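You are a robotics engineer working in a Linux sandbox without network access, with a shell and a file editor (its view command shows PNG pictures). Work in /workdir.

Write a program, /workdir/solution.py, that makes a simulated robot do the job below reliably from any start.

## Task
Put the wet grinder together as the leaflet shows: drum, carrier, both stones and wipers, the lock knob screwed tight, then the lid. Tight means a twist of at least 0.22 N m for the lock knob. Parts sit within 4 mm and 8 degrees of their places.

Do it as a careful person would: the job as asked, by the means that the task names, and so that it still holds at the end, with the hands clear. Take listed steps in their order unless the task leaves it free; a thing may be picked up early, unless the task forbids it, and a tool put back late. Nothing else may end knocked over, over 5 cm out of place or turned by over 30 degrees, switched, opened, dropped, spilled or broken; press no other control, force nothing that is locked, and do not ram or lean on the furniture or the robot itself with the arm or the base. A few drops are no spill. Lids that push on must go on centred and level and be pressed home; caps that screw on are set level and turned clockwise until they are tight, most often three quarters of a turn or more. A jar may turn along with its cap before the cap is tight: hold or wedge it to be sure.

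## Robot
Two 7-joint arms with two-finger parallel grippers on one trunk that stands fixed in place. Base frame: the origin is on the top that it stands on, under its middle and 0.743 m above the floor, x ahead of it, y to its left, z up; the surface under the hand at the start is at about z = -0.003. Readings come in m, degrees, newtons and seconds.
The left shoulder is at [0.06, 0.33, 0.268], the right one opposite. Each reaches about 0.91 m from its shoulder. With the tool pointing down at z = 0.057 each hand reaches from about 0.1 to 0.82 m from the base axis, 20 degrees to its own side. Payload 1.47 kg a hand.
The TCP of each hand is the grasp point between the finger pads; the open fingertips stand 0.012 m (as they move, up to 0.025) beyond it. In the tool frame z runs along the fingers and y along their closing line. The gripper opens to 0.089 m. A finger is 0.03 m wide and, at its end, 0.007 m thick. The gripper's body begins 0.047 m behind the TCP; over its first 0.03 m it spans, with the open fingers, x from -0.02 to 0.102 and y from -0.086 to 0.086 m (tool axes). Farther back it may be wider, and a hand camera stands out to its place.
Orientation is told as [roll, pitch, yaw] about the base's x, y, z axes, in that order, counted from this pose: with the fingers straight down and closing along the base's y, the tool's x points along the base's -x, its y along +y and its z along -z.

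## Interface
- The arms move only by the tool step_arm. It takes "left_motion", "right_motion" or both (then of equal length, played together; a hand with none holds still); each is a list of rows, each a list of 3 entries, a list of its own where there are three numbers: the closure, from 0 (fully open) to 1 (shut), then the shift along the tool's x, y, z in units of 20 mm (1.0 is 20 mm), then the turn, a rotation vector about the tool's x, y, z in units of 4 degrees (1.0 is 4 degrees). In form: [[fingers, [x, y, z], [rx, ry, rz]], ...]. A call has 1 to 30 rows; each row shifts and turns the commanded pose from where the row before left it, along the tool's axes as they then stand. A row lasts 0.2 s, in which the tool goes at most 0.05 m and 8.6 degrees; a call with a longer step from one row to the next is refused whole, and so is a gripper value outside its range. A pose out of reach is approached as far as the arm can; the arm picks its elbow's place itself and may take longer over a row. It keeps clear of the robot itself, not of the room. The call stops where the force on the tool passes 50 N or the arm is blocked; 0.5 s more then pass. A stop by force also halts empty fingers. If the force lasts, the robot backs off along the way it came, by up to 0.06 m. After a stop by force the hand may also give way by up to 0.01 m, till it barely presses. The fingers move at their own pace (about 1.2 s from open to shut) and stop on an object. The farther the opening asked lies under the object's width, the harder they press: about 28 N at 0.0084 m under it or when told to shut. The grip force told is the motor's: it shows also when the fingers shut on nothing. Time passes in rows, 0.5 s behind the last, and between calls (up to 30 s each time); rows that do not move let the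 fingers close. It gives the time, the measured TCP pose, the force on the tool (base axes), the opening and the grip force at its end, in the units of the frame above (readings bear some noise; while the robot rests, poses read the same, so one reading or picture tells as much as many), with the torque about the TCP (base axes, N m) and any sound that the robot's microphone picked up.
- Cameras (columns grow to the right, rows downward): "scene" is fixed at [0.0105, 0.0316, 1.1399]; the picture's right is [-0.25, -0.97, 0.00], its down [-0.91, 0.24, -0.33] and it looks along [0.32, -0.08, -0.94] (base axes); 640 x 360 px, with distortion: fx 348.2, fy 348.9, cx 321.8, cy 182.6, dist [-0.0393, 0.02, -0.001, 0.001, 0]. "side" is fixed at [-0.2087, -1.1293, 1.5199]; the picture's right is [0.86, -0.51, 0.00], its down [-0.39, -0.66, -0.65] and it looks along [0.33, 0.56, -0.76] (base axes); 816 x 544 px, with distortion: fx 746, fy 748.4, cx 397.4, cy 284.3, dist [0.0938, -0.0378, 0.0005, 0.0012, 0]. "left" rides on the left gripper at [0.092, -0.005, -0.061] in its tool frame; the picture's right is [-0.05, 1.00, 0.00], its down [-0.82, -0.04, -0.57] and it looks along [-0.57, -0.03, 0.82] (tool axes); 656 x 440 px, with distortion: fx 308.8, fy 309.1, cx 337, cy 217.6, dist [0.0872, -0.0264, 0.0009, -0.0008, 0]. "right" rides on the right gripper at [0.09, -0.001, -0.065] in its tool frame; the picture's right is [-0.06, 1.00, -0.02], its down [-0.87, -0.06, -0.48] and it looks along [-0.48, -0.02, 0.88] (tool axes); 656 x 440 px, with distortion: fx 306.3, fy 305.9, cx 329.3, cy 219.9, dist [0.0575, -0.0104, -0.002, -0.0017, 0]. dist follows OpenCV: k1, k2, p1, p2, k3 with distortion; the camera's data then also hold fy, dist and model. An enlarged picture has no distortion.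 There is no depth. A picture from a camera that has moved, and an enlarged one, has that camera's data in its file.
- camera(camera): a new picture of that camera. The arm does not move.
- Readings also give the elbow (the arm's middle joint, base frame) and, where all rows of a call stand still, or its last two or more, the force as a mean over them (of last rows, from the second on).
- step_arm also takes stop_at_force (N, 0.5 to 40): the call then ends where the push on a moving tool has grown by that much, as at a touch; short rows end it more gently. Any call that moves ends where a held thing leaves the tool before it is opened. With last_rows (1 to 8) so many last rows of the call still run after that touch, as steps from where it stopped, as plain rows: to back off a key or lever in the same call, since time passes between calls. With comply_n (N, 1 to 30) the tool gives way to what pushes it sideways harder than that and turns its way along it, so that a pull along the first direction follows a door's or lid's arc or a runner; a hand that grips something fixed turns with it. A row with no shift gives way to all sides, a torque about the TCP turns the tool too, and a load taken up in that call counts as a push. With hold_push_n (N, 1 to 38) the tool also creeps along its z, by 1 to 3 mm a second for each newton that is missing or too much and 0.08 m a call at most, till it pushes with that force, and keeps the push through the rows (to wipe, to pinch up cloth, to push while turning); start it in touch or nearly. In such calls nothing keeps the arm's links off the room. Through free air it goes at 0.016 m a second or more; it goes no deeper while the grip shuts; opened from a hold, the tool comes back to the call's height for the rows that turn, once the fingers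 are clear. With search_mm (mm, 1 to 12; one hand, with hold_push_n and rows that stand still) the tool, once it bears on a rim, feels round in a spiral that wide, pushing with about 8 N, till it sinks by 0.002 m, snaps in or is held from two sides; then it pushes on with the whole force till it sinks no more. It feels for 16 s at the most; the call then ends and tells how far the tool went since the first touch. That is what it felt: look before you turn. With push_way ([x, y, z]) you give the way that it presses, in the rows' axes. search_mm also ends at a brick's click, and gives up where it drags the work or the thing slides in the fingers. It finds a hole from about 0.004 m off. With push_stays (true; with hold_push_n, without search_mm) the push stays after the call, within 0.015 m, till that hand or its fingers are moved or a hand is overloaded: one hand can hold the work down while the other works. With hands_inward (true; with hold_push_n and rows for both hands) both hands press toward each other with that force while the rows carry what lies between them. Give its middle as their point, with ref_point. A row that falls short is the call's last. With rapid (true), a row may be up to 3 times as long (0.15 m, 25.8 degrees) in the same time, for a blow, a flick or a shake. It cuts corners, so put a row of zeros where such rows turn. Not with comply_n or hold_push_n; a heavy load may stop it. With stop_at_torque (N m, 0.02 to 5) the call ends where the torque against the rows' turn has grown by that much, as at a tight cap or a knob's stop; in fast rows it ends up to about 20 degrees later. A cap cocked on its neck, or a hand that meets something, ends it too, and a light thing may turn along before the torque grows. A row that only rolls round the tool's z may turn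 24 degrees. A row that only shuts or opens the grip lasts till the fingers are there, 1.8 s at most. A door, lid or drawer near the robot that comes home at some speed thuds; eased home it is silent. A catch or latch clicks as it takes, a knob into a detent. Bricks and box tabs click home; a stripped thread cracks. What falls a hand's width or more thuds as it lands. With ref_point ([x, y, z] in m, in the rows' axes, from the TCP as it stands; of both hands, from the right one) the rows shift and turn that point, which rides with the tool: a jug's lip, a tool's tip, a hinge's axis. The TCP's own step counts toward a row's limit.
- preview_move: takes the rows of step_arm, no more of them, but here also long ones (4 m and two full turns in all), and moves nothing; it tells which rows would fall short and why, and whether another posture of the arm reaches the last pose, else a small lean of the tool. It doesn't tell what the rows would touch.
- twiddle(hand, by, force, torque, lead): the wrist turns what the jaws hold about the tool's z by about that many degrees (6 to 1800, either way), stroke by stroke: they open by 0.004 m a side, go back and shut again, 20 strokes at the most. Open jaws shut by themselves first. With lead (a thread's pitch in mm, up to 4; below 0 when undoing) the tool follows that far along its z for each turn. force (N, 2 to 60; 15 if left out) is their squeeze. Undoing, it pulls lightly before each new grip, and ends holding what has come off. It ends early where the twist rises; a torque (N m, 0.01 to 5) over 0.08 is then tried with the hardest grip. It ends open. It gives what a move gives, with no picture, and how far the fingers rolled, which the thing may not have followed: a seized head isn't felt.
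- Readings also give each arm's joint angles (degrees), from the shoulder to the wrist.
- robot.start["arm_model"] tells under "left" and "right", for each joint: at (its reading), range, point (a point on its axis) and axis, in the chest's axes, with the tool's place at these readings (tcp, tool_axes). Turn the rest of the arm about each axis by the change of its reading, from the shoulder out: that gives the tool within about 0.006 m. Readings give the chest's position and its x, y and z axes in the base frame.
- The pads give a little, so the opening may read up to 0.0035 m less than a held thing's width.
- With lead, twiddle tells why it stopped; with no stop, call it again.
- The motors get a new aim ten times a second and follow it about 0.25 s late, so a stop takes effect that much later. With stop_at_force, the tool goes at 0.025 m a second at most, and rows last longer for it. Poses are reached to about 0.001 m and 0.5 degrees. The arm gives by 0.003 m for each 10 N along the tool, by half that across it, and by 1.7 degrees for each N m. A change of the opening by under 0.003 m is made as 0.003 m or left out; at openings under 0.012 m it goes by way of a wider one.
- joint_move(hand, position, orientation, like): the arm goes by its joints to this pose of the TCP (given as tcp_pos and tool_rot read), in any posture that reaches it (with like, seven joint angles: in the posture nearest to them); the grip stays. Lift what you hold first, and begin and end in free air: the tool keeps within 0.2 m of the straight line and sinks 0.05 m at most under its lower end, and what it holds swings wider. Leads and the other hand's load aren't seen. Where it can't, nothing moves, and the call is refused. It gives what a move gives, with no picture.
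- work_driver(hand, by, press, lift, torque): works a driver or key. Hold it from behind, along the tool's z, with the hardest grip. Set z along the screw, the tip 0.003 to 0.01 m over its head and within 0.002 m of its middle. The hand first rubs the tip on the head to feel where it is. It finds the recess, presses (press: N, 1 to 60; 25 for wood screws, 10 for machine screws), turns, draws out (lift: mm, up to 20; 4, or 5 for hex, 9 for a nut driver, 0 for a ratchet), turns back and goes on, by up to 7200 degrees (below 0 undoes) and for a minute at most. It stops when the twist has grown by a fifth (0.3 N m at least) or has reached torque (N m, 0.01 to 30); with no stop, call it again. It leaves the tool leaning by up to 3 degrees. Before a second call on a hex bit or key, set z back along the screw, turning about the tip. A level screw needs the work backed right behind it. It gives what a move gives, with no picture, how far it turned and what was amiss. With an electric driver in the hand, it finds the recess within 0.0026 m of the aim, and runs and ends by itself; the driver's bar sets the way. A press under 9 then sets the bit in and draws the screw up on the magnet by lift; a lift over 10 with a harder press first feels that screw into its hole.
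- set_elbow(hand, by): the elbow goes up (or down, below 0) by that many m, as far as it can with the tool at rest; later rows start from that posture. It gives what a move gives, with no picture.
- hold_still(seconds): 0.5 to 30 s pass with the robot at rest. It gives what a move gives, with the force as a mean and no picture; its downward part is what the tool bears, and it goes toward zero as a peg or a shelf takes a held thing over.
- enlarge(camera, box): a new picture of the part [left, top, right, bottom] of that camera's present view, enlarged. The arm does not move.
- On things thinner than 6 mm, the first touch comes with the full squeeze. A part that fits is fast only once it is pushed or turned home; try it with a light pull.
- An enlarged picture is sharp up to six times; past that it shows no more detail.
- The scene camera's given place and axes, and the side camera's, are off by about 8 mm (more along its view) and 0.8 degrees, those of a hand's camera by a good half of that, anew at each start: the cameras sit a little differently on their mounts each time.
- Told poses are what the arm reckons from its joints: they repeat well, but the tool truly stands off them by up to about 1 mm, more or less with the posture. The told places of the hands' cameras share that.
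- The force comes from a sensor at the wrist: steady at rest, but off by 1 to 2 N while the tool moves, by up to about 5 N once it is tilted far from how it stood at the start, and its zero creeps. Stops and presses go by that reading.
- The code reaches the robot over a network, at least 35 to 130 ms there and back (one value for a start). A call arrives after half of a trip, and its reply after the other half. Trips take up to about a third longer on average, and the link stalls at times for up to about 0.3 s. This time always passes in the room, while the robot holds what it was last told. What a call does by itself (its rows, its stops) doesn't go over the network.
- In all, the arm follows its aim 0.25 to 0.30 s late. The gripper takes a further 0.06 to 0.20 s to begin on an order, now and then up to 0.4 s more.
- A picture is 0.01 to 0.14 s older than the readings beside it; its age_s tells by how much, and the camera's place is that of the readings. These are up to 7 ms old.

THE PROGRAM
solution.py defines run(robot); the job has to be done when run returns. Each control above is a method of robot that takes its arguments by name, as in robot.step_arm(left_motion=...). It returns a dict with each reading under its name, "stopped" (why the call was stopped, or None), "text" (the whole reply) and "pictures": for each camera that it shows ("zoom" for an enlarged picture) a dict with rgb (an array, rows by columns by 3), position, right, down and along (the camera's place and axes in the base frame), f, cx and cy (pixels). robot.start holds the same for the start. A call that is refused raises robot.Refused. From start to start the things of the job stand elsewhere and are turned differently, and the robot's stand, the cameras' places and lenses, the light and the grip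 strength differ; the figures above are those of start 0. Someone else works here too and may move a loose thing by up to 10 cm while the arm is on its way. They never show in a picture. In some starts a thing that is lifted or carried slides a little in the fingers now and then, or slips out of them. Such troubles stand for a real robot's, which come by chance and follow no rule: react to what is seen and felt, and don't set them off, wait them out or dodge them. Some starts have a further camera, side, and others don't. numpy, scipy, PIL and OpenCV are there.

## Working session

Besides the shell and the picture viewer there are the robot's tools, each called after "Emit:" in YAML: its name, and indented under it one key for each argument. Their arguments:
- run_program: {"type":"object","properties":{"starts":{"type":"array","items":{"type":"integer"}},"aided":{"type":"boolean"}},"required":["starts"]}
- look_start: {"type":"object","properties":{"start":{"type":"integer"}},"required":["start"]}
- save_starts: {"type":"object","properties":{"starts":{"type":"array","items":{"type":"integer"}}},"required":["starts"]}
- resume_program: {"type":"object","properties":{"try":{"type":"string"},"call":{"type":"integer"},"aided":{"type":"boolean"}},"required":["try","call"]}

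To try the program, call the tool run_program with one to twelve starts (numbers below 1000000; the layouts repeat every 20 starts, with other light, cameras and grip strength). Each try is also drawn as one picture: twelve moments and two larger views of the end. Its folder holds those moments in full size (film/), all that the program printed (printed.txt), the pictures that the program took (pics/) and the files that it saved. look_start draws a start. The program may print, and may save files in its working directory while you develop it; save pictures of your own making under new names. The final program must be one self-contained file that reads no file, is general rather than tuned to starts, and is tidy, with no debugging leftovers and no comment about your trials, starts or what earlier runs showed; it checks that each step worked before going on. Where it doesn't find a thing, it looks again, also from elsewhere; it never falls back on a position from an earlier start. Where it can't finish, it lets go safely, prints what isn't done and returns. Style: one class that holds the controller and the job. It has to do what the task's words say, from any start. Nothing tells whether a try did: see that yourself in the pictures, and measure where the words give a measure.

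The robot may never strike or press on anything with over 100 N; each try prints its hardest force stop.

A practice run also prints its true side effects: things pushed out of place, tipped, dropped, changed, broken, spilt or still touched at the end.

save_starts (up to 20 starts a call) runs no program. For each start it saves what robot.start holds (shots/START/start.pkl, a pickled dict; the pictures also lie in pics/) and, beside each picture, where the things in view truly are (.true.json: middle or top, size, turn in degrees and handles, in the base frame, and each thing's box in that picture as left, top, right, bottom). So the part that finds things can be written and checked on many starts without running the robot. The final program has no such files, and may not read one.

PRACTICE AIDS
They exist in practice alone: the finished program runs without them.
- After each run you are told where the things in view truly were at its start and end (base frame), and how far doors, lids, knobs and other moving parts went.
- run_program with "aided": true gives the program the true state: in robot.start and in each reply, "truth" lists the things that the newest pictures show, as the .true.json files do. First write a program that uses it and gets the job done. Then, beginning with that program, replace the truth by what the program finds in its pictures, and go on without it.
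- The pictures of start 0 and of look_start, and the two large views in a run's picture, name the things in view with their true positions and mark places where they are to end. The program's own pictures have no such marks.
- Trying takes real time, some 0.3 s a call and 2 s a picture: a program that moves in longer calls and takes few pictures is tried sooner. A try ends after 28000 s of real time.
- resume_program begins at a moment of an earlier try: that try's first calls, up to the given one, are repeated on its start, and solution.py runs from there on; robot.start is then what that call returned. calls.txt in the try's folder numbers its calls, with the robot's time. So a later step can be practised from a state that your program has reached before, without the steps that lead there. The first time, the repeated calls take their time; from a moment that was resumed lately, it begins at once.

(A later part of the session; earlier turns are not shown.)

```bash
cd /workdir; ls runs/086_start915 runs/086_start915/film; ls runs/086_start915/pics | wc -l; cat dev/cl.sh; cat dev/zm.py; grep -n "" runs/086_start915/calls.txt | tail -5 | cut -c1-200
```

```text
runs/086_start915:
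calls.txt
film
film.png
pics
printed.txt
solution.py

runs/086_start915/film:
00_0s.png
01_31s.png
02_81s.png
03_104s.png
04_177s.png
05_227s.png
06_319s.png
07_404s.png
08_580s.png
09_722s.png
10_949s.png
11_1050s.png
240
#!/bin/sh
# usage: cl.sh RUN FROM TO : compact calls with durations
sed -n "$2,$3p" /workdir/runs/$1/calls.txt | awk '{if(p) printf "%s:%s%.1f ", $1,substr($4,1,1),$2-p; p=$2} END{print ""}'
# usage: zm.py RUN FROM TO : montage of the enlarge pictures taken in these calls -> dev/m.png
import sys,glob
from PIL import Image,ImageDraw
R='/workdir/runs/'+sys.argv[1]; a,b=int(sys.argv[2]),int(sys.argv[3])
calls=[int(l.split()[0]) for l in open(R+'/calls.txt') if 'enlarge' in l]
fs=sorted(glob.glob(R+'/pics/*_zoom.png'),key=lambda f:int(f.split('/')[-1].split('_')[0]))
L=[(c,f) for c,f in zip(calls[-len(fs):],fs) if a<=c<=b]; print(len(calls),len(fs),[c for c,_ in L])
n=int(sys.argv[4]) if len(sys.argv)>4 else 3; M=Image.new('RGB',(400*n,268*((len(L)+n-1)//n)))
for k,(c,f) in enumerate(L):
    i=Image.open(f).convert('RGB').point(lambda v:255*(v/255)**.7).rotate(180).resize((400,268)); ImageDraw.Draw(i).text((4,4),str(c),fill=(255,255,0)); M.paste(i,(400*(k%n),268*(k//n)))
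M.save('/workdir/dev/m.png')
441:441 1048.9 s step_arm
442:442 1049.1 s preview_move
443:443 1049.2 s preview_move
444:444 1049.3 s preview_move
445:445 1049.5 s preview_move
```

```bash
cd /workdir; cat dev/body2.py
```

```text
    # ------------------------------------------------------------ planning

    def seats(self, kind):
        """The free places for a kind of part, by number."""
        taken = [thing.seat for thing in self.fitted(kind)]
        return {number: pose(rot([0, 0, heading(host.pose[:3, 0])]), apply(host.pose, self.mm(*spot)))
                for host in self.fitted(PLACES[kind].host)
                for number, spot in enumerate(PLACES[kind].seats) if number not in taken}

    def sits(self, thing, goal):
        """Whether a thing is in a place; its seat would stop it from lying lower than that."""
        off = (thing.pose - goal)[:3, 3] * 1000
        turned = tilt("knob", thing.pose) if thing.kind == "knob" else astray(thing.kind, thing.pose, goal)
        return norm(off * [1, 1, 1 if off[2] > 0 else 0.5]) < PLACES[thing.kind].play and turned < 8

    def hover(self, T):
        return T @ shift(z=-0.06)

    def chance(self):
        """A random cost that grows with the tries, so that a choice that fails is not made for ever."""
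        return self.random.uniform(0, np.clip(self.tries - 2, 0, 3))

    def holds(self, thing):
        """The ways in which a hand might take a thing, the easiest first.

        A wiper that points at the hand's camera cannot be measured in the fingers, so it is not fitted that way.
        """
        found, rolls = [], range(-20, 21, 10) if thing.kind == "stone" else [0]
        for point, yaws, width, depth, cost in GRIPS[thing.kind]:
            width *= self.scale
            for yaw, lean, roll in product(yaws, range(-180, 180, 9), rolls):
                at = thing.pose @ turn(x=roll) @ pose(facing(yaw), self.mm(*point)) @ turn(y=lean)
                slope = angle(at[:3, 2], -UP)
                T = at @ shift(z=self.mm(depth) * (1 - slope / 70) - fingertip(width) / 1000)
                end_on = thing.kind == "wiper" and angle(thing.pose[:3, 2], T[:3, :3] @ (9, 0, -7)) < 24
                for hand in SIDES if slope < STEEPEST else ():
                    strain = max(self.strain(hand, T), self.strain(hand, self.hover(T)))
                    strain += 10 * max(0, norm(apply(T, [0.1, 0, -0.08])[:2] - self.shoulder[hand][:2]) - 0.5)
                    found.append(Bag(cost=cost + strain + (abs(lean) + slope) / 20 + self.chance(), hand=hand, tool=T,
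                                     width=width, awkward=cost >= AWKWARD or end_on, gap=None,
                                     height=at[2, 3] - max(0.003, depth / 2000)))
        return cheapest(found)

    def clear(self, thing, hold):
        """Raises a hold off what the thing lies on and chooses the opening; tells whether the hand has room."""
        if hold.gap is not None:
            return hold.gap > 0
        hand, hold.gap = hold.hand, 0
        spare = hold.height - apply(hold.tool, hand_model(round(hold.width)).solids[1])[:, 2].min()
        onward = hold.tool[:2, 0] * hold.tool[2, 0]
        raised = (shift(*onward * min(6 * up, 0.018), up) @ hold.tool for up in np.arange(0, max(spare, 0.001), 0.001))
        T = next((T for T in raised if self.room(hand, T, hold.width, thing) > 0.0015), None)
        if T is None:
            return False
        way_in = [T @ shift(z=-back) for back in (0, 0.008, 0.02, 0.04)]
        way_in += [shift(z=up) @ self.hover(T) for up in np.arange(5) * 0.04]
        way_out = [shift(z=up) @ T for up in (0.02, 0.05, 0.1)]
        room, gap = max((min(self.room(hand, step, gap) for step in way_in), gap)
                        for gap in (min(hold.width + 16, OPEN), hold.width + 8))
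        if room > 0.001 and all(self.room(hand, step, hold.width, thing) > 0.001 for step in way_out):
            hold.tool, hold.gap, hold.held = T, gap, inv(T) @ thing.pose
            hold.cost += max(0, 0.005 - room) * 500
        return hold.gap > 0

    def seating(self, kind, held, goal, near=None):
        """The tool pose that brings a part to a goal; held is the part's pose in the tool's frame.

        Where the part is round, the hand stays upright (stones) or keeps the yaw of the pose near.
        """
        T = goal @ inv(held)
        if kind == "stone":
            down = inv(goal)[:3, :3] @ T[:3, 2]
            return goal @ turn(x=-heading([-down[2], down[1]])) @ inv(held)
        if near is not None and kind in ("drum", "lid", "knob"):
            return goal @ turn(z=wrap(heading(near[:3, 1]) - heading(T[:3, 1]))) @ inv(held)
        return T

    def lowest(self, thing, hold, T):
        """How far above pose T the hand has room to let go of a thing; None if it cannot be fitted so."""
        if thing.kind == "knob" and (norm(hold.held[:2, 3]) > 0.002 or angle(hold.held[:3, 2], -UP) > 4):
            return None
        for lift in np.arange(0, self.mm(PLACES[thing.kind].aims[1]) + 1e-4, 0.001):
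            way = (shift(z=lift + more) @ T for more in (0, 0.01, 0.03))
            if all(self.room(hold.hand, step, hold.width + 4, thing) > 0.001 for step in way):
                return lift
        return None

    def effort(self, hand, T, thing, held):
        """The strain of bringing a load down to a pose."""
        if angle(T[:3, 2], -UP) > STEEPEST:
            return np.inf
        top = shift(z=max(0, self.cruise(T, thing, held) - T[2, 3])) @ T
        return max(self.strain(hand, T), self.strain(hand, top))

    def puts(self, thing, hold):
        """The ways to fit a held thing, the easiest first; the heavy drum would creep if it were spun."""
        found = []
        for seat, goal in () if hold.awkward else self.seats(thing.kind).items():
            for yaw in range(0, 360, 180 if PERIODS[thing.kind] == 180 else 30):
                T = self.seating(thing.kind, hold.held, goal @ turn(z=yaw))
                spin = angle(T[:3, 0], hold.tool[:3, 0]) / 60 if thing.kind == "drum" else 0
                found.append(Bag(cost=self.effort(hold.hand, T, thing, hold.held) + spin, seat=seat, yaw=yaw, tool=T))
        for put in cheapest(found):
            lift = self.lowest(thing, hold, put.tool)
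            if lift is not None:
                put.cost += lift * 100
                yield put

    def beds(self, thing, hand):
        """Free spots for a thing, the handiest first, each with its cost and the frames in which it may lie there.

        A wiper has to lie so that the arm nearer to the grinder can take it by the head with a leaning hand.
        """
        nearer = min(SIDES, key=lambda arm: norm(self.shoulder[arm] - self.known("base")[0].pose[:3, 3]))
        clutter = np.vstack([STAND.cloud, self.clutter(thing)])[:, :2]
        need = np.ptp(MODELS[thing.kind].corners, axis=0).max() * self.scale / 2 + 0.01
        free = [(norm(clutter - spot[:2]).min() - need, norm((spot - self.shoulder[hand])[:2]), spot)
                for spot in self.spots]

        def takeable(frame):
            T = frame @ pose(DOWN, (0.035, 0, 0.01)) @ turn(y=42) @ shift(z=-0.03)
            return all(self.strain(nearer, step) < 1.5 and self.room(nearer, step, 50, thing) > 0.003
                       for step in (T, self.hover(T), shift(z=0.08) @ self.hover(T)))

        for bed in cheapest(Bag(cost=abs(away - 0.33) * 5 - min(gap, 0.1) * 20 + self.chance(), spot=spot)
                            for gap, away, spot in free if gap > 0):
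            frames = (shift(*bed.spot) @ turn(z=yaw) for yaw in range(0, 360, 30))
            bed.frames = [frame for frame in frames if thing.kind != "wiper" or takeable(frame)]
            if bed.frames:
                yield bed

    def rests(self, thing, hold):
        """The ways to set a held thing down; upright is best, but a wiper is tipped onto its wide face."""
        def rate(cost, T):
            W = T @ hold.held
            cost += 15 * (abs(W[2, 2]) - abs(W[2, 0])) if thing.kind == "wiper" else tilt(thing.kind, W) / 4
            return Bag(cost=cost + self.effort(hold.hand, T, thing, hold.held), tool=T)

        found, beds = [], list(islice(self.beds(thing, hold.hand), 3))
        for lean, roll in product(range(-54, 55, 6), (-25, 0, 25) if thing.kind == "wiper" else [0]):
            T = pose(DOWN) @ turn(x=roll) @ turn(y=lean)
            T = turn(z=-heading((T @ hold.held)[:3, 2])) @ T
            corners = self.corners(thing, T @ hold.held)
            T = shift(*-corners.min(0) - np.ptp(corners, axis=0) * [0.5, 0.5, 0]) @ T
            if apply(T, hand_model(round(hold.width)).corners)[:, 2].min() > 0.001:
                for bed in beds:
                    found += cheapest(rate(bed.cost, frame @ T) for frame in bed.frames)[:1]
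        for rest in cheapest(found):
            way = [self.hover(rest.tool), *(shift(z=up) @ rest.tool for up in (0.002, 0.05, 0.1, 0.15))]
            if all(self.room(hold.hand, step, hold.width + 8, thing) > 0.002 for step in way):
                yield rest

    def reachable(self, thing, hold, options):
        """The first of a few ways to put a thing that the arm can go, if need be after unwinding with it."""
        ways = list(islice(options(thing, hold), 3))
        for number, way in enumerate(ways * (2 if thing.hand else 1)):
            if number == len(ways):
                self.unwind(hold.hand)
            if self.reaches(hold.hand, [way.tool], thing, hold.held):
                return way
        return None

    def plan(self, things):
        """Chooses one of the things and a hold, if any, by which it can be fitted or else set down better."""
        holds = sorted(((thing, hold) for thing in things for hold in self.holds(thing)), key=lambda pair: pair[1].cost)
        for options in (self.puts, self.rests):
            ways = []
            for thing, hold in holds:
                if len(ways) >= 10 and hold.cost > min(way.cost for way in ways):
                    break
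                if self.clear(thing, hold):
                    ways += [Bag(cost=hold.cost + put.cost, thing=thing, hold=hold)
                             for put in islice(options(thing, hold), 1)]
            for way in cheapest(ways)[:15]:
                thing, hold = way.thing, way.hold
                if (self.reaches(hold.hand, [self.hover(hold.tool), hold.tool], thing, hold.held)
                        and self.reachable(thing, hold, options)):
                    note("plan", thing.kind, hold.hand, options.__name__, way.cost, hold.width, hold.gap, self.polar(hold.hand, hold.tool))
                    return thing, hold
        return things[self.tries % len(things)], None

    def wall_grips(self, drum, over):
        """The tool poses, in the drum's frame, with which both hands can bring it over the shaft, or None."""
        start, goal, ways = drum.pose[:3, 3], self.seats("drum")[0][:3, 3], []
        places = [start + 0.06 * UP, start, [*start[:2], over], [*goal[:2], over], goal]
        for yaw in range(-75, 76, 5):
            stops, grips = [pose(rot([0, 0, yaw]), place) for place in places], {}
            for hand, side in SIDES.items():
                options = []
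                for flip, lean in product((0, 180), range(-45, 46, 9)):
                    pads = pose(facing(flip), self.mm(0, side * WALL.radius, WALL.height))
                    path = [stop @ pads @ turn(y=lean) @ shift(z=-0.012) for stop in stops]
                    options.append(Bag(cost=max(self.strain(hand, T) for T in path) + abs(lean) / 60, path=path))
                grips[hand] = next((option for option in cheapest(options)
                                    if all(self.room(hand, T, WALL.gap) > 0.002 for T in option.path)), None)
            if all(grips.values()):
                ways.append(Bag(cost=sum(grip.cost for grip in grips.values()) + abs(yaw) / 100,
                                paths={hand: grip.path for hand, grip in grips.items()}))
        for way in cheapest(ways):
            if self.previewed(way.paths):
                note("wall grips", way.cost, [self.polar(hand, way.paths[hand][1]) for hand in SIDES])
                return {hand: inv(drum.pose) @ path[1] for hand, path in way.paths.items()}
        return None

    # ------------------------------------------------------------ checking

    def measure(self, hand, thing, spread, points=None, frame=None):
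        """Takes a thing's pose anew from a hand's picture; tells whether it is about where it was."""
        view = self.look(hand, self.corners(thing) if points is None else points)
        T, share = self.refine(thing, [view], thing.pose, spread, 5, frame)
        show(self, [view], thing, T, "measure", share)
        if share > 0.55:
            thing.pose = T
        return share > 0.55

    def holding(self, thing):
        return self.gap(thing.hand) > thing.hold.width / 2

    def measure_hold(self, thing):
        """Measures how a thing lies in the fingers; tells whether the picture agrees with any such hold."""
        if not self.holding(thing):
            raise self.lost(thing, "slipped out of the fingers")
        tool, view = self.tool(thing.hand), self.look(thing.hand, self.corners(thing))
        pads = shift(z=0.015)
        starts = [pads @ nudge([x, 0, z, 0, pitch, 0]) @ inv(pads) @ thing.pose
                  for x, z, pitch in product((0, -6, 6), (0, 7), (0, -12, 12))]
        starts += [thing.pose @ turn(z=30)] * (thing.kind == "knob")
        best, most = None, 0
        for number, start in enumerate(starts):
            spread = [3, 0.3, 3, 0.5, 5, 5 if thing.kind == "knob" else 0.5]
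            T, share = self.refine(thing, [view], tool @ start, spread, 5, pose(tool[:3, :3], (tool @ start)[:3, 3]))
            if share > most + (0.04 if number else 0):
                best, most = T, share
            if most > 0.8:
                break
        show(self, [view], thing, tool @ thing.pose if best is None else best, "hold", most)
        if most > 0.55:
            thing.pose = thing.hold.held = inv(tool) @ best
        return most > 0.55

    def feel_stone(self, hand, goal, slide=0):
        """Whether the shut fingers find the top of a stone where it belongs; they may then slide it along its axle."""
        self.grip(hand, 0)

        def over():
            return apply(self.tool(hand), hand_model(0).corners)[:, 2].min() - goal[2, 3] - self.mm(23.1)

        start = self.tool(hand)
        touched = self.move(hand, shift(z=-over() - 0.005) @ start, 0.002, stop_at_force=3)
        found = bool(touched) and abs(over()) < 0.0035
        note("felt", touched, over() * 1000)
        if found and slide:
            push = {"hold_push_n": 6, "push_way": list(-start[2, :3])}
            self.stay(hand, 3, **push)
            self.move(hand, shift(*goal[:3, 0] * slide) @ self.aim(hand), 0.0005, **push)
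            note("slid", slide * 1000, goal[:3, 0] @ (self.tool(hand) - start)[:3, 3] * 1000, self.now[hand + "_contact_force"])
        self.move(hand, start, 0.008)
        return found

    def centre_stone(self, hand, stone, goal):
        """Slides a seated stone to the middle of its notches if it was seen to one side; the hand gives a little."""
< truncated lines 263-367 >
...values()), key=norm)
        steps = (shift(*rot([0, 0, heading(out) + yaw]) @ [0.04, 0, 0]) for yaw in sorted(range(-60, 61, 10), key=abs))
        body = shift(z=0.016) @ drum.pose @ sized(self.scale)
        step = next((step for step in steps if self.apart(MODELS["drum"], step @ body, drum, 0.02) > 0.015), None)
        hold = None if step is None else self.plan([drum])[1]
        if hold is None:
            raise RuntimeError("the drum is out of reach for two hands")
        self.pick(drum, hold)
        self.move(hold.hand, shift(z=0.002) @ step @ self.tool(hold.hand), 0.003, stop_at_force=20)
        self.let_go(drum)
        self.drum_lifts += 1

    def heave(self, drum):
        """Carries the drum onto the shaft with both hands on its wall; if that fails, sets it back."""
        over = self.seats("drum")[0][2, 3] + self.mm(PLACES["drum"].entry) + 0.015
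        grips = self.wall_grips(drum, over)
        if grips is None:
            return self.draw_nearer(drum)
        hand = min(SIDES, key=lambda arm: grips[arm][2, 2])
        for arm, go in ((OTHER[hand], self.travel), (hand, self.sweep)):
            self.grip(arm, WALL.gap)
            go(arm, shift(z=0.06) @ drum.pose @ grips[arm])
        self.confirm(hand, drum)
        for arm in SIDES:
            self.settle(arm, shift(z=0.06) @ drum.pose @ grips[arm])
        start, rise = drum.pose @ grips[hand], shift(z=over - drum.pose[2, 3])
        self.helper = inv(grips[hand]) @ grips[OTHER[hand]]
        drum.hand, drum.hold, drum.pose = hand, WALL, inv(grips[hand])
        try:
            if self.move(hand, start, 0.004, stop_at_force=5):
                raise RuntimeError("the fingers missed the drum")
            self.grip(hand, 0)
            self.stay(hand, 2)
            note("pinched", [(self.gap(arm), self.now[arm + "_contact_force"]) for arm in SIDES])
            if any(abs(self.gap(arm) - WALL.width) > 4 for arm in SIDES):
                raise RuntimeError("the fingers missed the drum")
            if self.move(hand, rise @ start, 0.008) or not self.thread_drum(drum):
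                self.move(hand, shift(*(start - self.tool(hand))[:2, 3]) @ self.tool(hand), 0.01, stop_at_force=15)
                self.move(hand, start, 0.004, stop_at_force=5)
                raise RuntimeError("two hands did not get the drum onto the shaft")
        finally:
            self.let_go(drum)
            self.helper = None

    def thread_drum(self, drum):
        """Brings the drum over the shaft and feels round till it sinks; if it does not, lifts it clear again."""
        hand, goal, top = drum.hand, self.seats("drum")[0], self.tool(drum.hand)[2, 3]

        def level(z, aside=0j):
            T = self.seating("drum", drum.pose, goal, self.asked[hand])
            return shift(aside.real, aside.imag, z - T[2, 3]) @ T

        if self.move(hand, level(top), 0.01):
            return False
        views = [self.look(arm, self.corners(drum)) for arm in SIDES]
        T, share = self.refine(drum, views, self.where(drum), [2, 2, 2, 1, 1, 1], 5)
        show(self, views, drum, T, "hold", share)
        if share < 0.55:
            return False
        drum.pose = inv(self.tool(hand)) @ T
        height, bottom, stalls = top, (goal @ inv(drum.pose))[2, 3], 0
        for _ in range(16):
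            aside = 0.0005 * np.sqrt(stalls) * np.exp(2.4j * stalls)
            self.move(hand, level(height + 0.003, aside), 0.002)
            self.move(hand, level(bottom - 0.003, aside), 0.002, stop_at_force=9)
            note("threaded", stalls, (self.where(drum) - goal)[:3, 3] * 1000, [(self.gap(arm), self.now[arm + "_contact_force"]) for arm in SIDES])
            stalls += self.tool(hand)[2, 3] > height - 0.002
            height = self.tool(hand)[2, 3]
            if height < bottom + 0.01:
                return True
        self.move(hand, level(top), 0.005, stop_at_force=30)
        return False

    def let_go(self, thing):
        """Opens, draws back and forgets the thing, which may settle anyhow."""
        hand, thing.home = thing.hand, self.where(thing)
        self.forget(thing)
        self.grip(hand, thing.hold.gap)
        self.move(hand, self.hover(self.tool(hand)), 0.008)

    def set_down(self, thing):
        rest = self.reachable(thing, thing.hold, self.rests)
        T = rest.tool if rest else thing.hold.tool
        note("set down", thing.kind, rest and rest.cost, tilt(thing.kind, T @ thing.pose), self.polar(thing.hand, T))
        self.travel(thing.hand, shift(z=0.04) @ T)
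        self.move(thing.hand, shift(z=-0.01) @ T, 0.003, stop_at_force=4)
        self.let_go(thing)

    def lower(self, thing, put, search):
        """One try at bringing a thing down into its place; gives the goal if it went in or left the fingers."""
        hand, kind, place = thing.hand, thing.kind, PLACES[thing.kind]
        if not self.measure_hold(thing):
            thing.hold.awkward = True
            raise RuntimeError(f"the {kind} has shifted in the fingers")
        host = self.fitted(place.host)[0]
        if kind not in ("drum", "carrier"):
            host.pose = host.home
            thread = apply(host.pose @ sized(self.scale), MODELS["base"].solids[3]) if kind == "knob" else None
            self.measure(hand, host, WOBBLE[host.kind], thread, host.pose @ shift(z=self.mm(72)))
        goal = self.seats(kind)[put.seat] @ turn(z=put.yaw)
        T = self.seating(kind, thing.pose, goal, put.tool)
        lift = self.lowest(thing, thing.hold, T)
        if lift is None:
            thing.hold.awkward = self.tries > 2
            raise RuntimeError(f"the {kind} cannot be fitted as it is held")
        top, bottom = T[2, 3] + self.mm(place.entry) + 0.012, T[2, 3] + lift + self.mm(place.aims[0])

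        def level(z):
            return shift(z=z - self.tool(hand)[2, 3]) @ self.tool(hand)

        def done():
            return not self.holding(thing) or self.tool(hand)[2, 3] - T[2, 3] < self.mm(place.taken)

        self.settle(hand, shift(z=top - T[2, 3]) @ T)
        self.move(hand, shift(z=bottom - T[2, 3]) @ T, 0.002, stop_at_force=6)
        note("lowered", kind, lift, self.now["stopped"], (inv(goal) @ self.where(thing))[:3, 3] * 1000, self.now[hand + "_contact_force"], self.now[hand + "_moment"])
        if search and not done():
            self.stay(hand, 2, hold_push_n=8, search_mm=4, push_way=list(-self.tool(hand)[2, :3]))
            note("searched", self.now["stopped"], self.now["text"][-260:-130])
            if not done():
                self.move(hand, level(bottom), 0.002, stop_at_force=6)
            if done() and self.holding(thing) and host.kind == "base":
                goal = self.follow(thing, goal)
            note("lowered", kind, (inv(goal) @ self.where(thing))[:3, 3] * 1000, self.now[hand + "_contact_force"])
        if done() and (kind != "knob" or not self.holding(thing) or self.catches(hand)):
            return goal
        self.move(hand, level(top), 0.005, stop_at_force=30)
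        return None

    def catches(self, hand):
        """Turns the knob under a light push without letting go; tells whether the thread then holds it in a pull."""
        self.move(hand, self.tool(hand) @ turn(z=120), hold_push_n=5)
        pushed = self.tool(hand)
        self.move(hand, shift(z=0.008) @ pushed, 0.001, stop_at_force=7)
        note("pulled", pushed[:3, 3] * 1000, self.tool(hand)[:3, 3] * 1000, self.now["stopped"], self.now[hand + "_contact_force"])
        return self.tool(hand)[2, 3] < pushed[2, 3] + 0.003

    def follow(self, thing, goal):
        """Takes the grinder to stand where a part has felt its way onto the shaft; gives the new goal."""
        moved = shift(*(self.where(thing) - goal)[:2, 3])
        note("followed", moved[:3, 3] * 1000)
        for other in self.things:
            if other.seat is not None:
                other.pose, other.home = moved @ other.pose, moved @ other.home
        return moved @ goal

    def tighten(self, knob):
        """Gives the knob a turn, takes it at the full depth again and turns on till it takes the full twist."""
        hand, slid = knob.hand, (knob.pose - inv(knob.hold.tool) @ knob.home)[2, 3]
        for by in (360, *[1800] * 8):
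            reply = self.call("twiddle", hand=hand, by=by, lead=PITCH, torque=TORQUE)
            note("twiddle", reply["fingers rolled"], reply["stopped"], self.tool(hand)[:3, 3] * 1000, slid * 1000, self.gap(hand))
            self.closure[hand], self.asked[hand] = max(0, 1 - self.gap(hand) / OPEN), self.tool(hand)
            if reply["stopped"]:
                return "rose to the torque" in reply["stopped"]
            if by == 360 and slid > 0.002:
                self.move(hand, self.tool(hand) @ shift(z=slid), 0.002, stop_at_force=3)
        return False

    def release(self, hand, thing):
        """Opens as far as there is room, so that the fingers do not draw a fitted thing back up."""
        width, way = max(thing.hold.width, self.gap(hand)), [shift(z=up) @ self.tool(hand) for up in (0, 0.02, 0.04)]
        roomy = (more for more in (16, 8) if all(self.room(hand, step, width + more, thing) > 0.003 for step in way))
        self.grip(hand, width + next(roomy, 4))

    def secure(self, thing, seat, goal):
        """Screws or presses a thing home, lets go and checks that it sits."""
        hand, kind, fast = thing.hand, thing.kind, True
        gripped = self.holding(thing)
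        if kind == "knob":
            fast = gripped and self.tighten(thing)
        elif kind == "lid" and self.where(thing)[2, 3] > goal[2, 3] + 0.0018:
            fast = gripped and not self.stay(hand, 8, hold_push_n=15)
            note("pressed", (inv(goal) @ self.where(thing))[:3, 3] * 1000, self.now[hand + "_contact_force"])
        thing.pose, thing.home, thing.hand, thing.seat = goal, goal, None, seat
        if gripped:
            self.release(hand, thing)
        self.move(hand, shift(z=0.04) @ self.tool(hand), 0.005)
        felt = kind == "stone" and self.feel_stone(hand, goal)
        self.move(hand, shift(z=0.04) @ self.tool(hand))
        self.grip(hand, OPEN)
        if kind == "knob":
            thing.pose = goal @ turn(z=heading((inv(goal) @ self.tool(hand))[:3, 0]))
        seen = self.measure(hand, thing, [2, 2, 2, 1, 1, 10 if kind == "knob" else 2])
        seen = felt if kind == "stone" else seen and self.sits(thing, goal)
        if felt:
            self.centre_stone(hand, thing, goal)
        thing.pose = goal
        if not (fast and seen):
            raise self.lost(thing, "did not go home")

    def on_thread(self, thing):
        """Whether the thing is the knob and already sits on the shaft."""
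        seat = self.seats("knob").get(0)
        off = (self.where(thing) - seat)[:3, 3]
        return thing.kind == "knob" and norm(off[:2]) < 0.003 and off[2] < self.mm(PLACES["knob"].taken)

    def install(self, kind):
        """Takes a part, unless one is held already, and fits it or sets it down so that it can be fitted.

        A drum that one hand has twice failed to carry is taken with both.
        """
        thing = next((thing for thing in self.things if thing.hand), None)
        if thing is None:
            loose = [thing for thing in self.loose() if thing.kind == kind]
            if not loose:
                raise LookupError(f"not found: {', '.join(self.missing())}")
            if kind == "drum" and self.drum_lifts > 1 and tilt(kind, loose[0].pose) < 1:
                self.drum_lifts = 1
                return self.heave(loose[0])
            thing, hold = self.plan(loose)
            if hold is None:
                return self.drag(thing)
            self.pick(thing, hold)
            if kind == "knob" and self.on_thread(thing):
                return self.secure(thing, 0, self.seats(kind)[0])
            (self.lift_drum if kind == "drum" else self.lift)(thing)
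        put = self.reachable(thing, thing.hold, self.puts)
        if put is None:
            return self.set_down(thing)
        self.travel(thing.hand, shift(z=self.mm(PLACES[thing.kind].entry) + 0.012) @ put.tool)
        for attempt in range(3):
            goal = self.lower(thing, put, thing.kind == "wiper" or (attempt > 0 and thing.kind != "stone"))
            if goal is not None:
                return self.secure(thing, put.seat, goal)
        thing.hold.awkward = True
        raise RuntimeError(f"the {thing.kind} does not go in")

    # ------------------------------------------------------------ the order of work

    def to_do(self):
        return [kind for number, kind in enumerate(ORDER) if len(self.fitted(kind)) <= ORDER[:number].count(kind)]

    def take_stock(self):
        """After a mishap: opens empty hands a little and, unless a part is still held, forgets all loose ones."""
        for hand in SIDES:
            if self.closure[hand] == 1:
                self.stay(hand, 8)
                if self.load(hand) and not self.holding(self.load(hand)):
                    self.forget(self.load(hand))
                if not self.load(hand):
                    self.grip(hand, self.gap(hand) + 12)
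        if not any(self.load(hand) for hand in SIDES):
            for thing in self.loose():
                self.forget(thing)

    def assemble(self):
        """Fits the parts in their order, trying again after a mishap."""
        fewest = len(ORDER)
        while self.to_do() and self.tries < PATIENCE:
            self.tries += 1
            try:
                self.survey()
                if self.to_do():
                    self.install(self.to_do()[0])
            except (RuntimeError, self.robot.Refused) as mishap:
                print(f"Trying again: {mishap}")
                note("MISHAP", str(mishap))
                self.take_stock()
            if len(self.to_do()) < fewest:
                fewest, self.tries = len(self.to_do()), 0

    def put_away(self, hand):
        """Sets down what a hand still holds, on a free spot or else right below it, and parks the hand."""
        if self.load(hand):
            with suppress(RuntimeError, self.robot.Refused):
                self.set_down(self.load(hand))
        if self.load(hand):
            self.move(hand, shift(z=self.table - self.tool(hand)[2, 3]) @ self.tool(hand), 0.003, stop_at_force=4)
            self.let_go(self.load(hand))
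        self.park(hand)

    def run(self):
        """Does the job; whatever happens, puts the hands away and tells the outcome."""
        try:
            self.assemble()
        except Exception as problem:
            print(f"Giving up: {problem}")
        for hand in SIDES:
            try:
                self.put_away(hand)
            except (RuntimeError, self.robot.Refused) as problem:
                print(f"The {hand} hand is not put away: {problem}")
        print(f"Not fitted: {', '.join(self.to_do())}" if self.to_do() else "The grinder is assembled.")


def run(robot):
    Grinder(robot).run()
```

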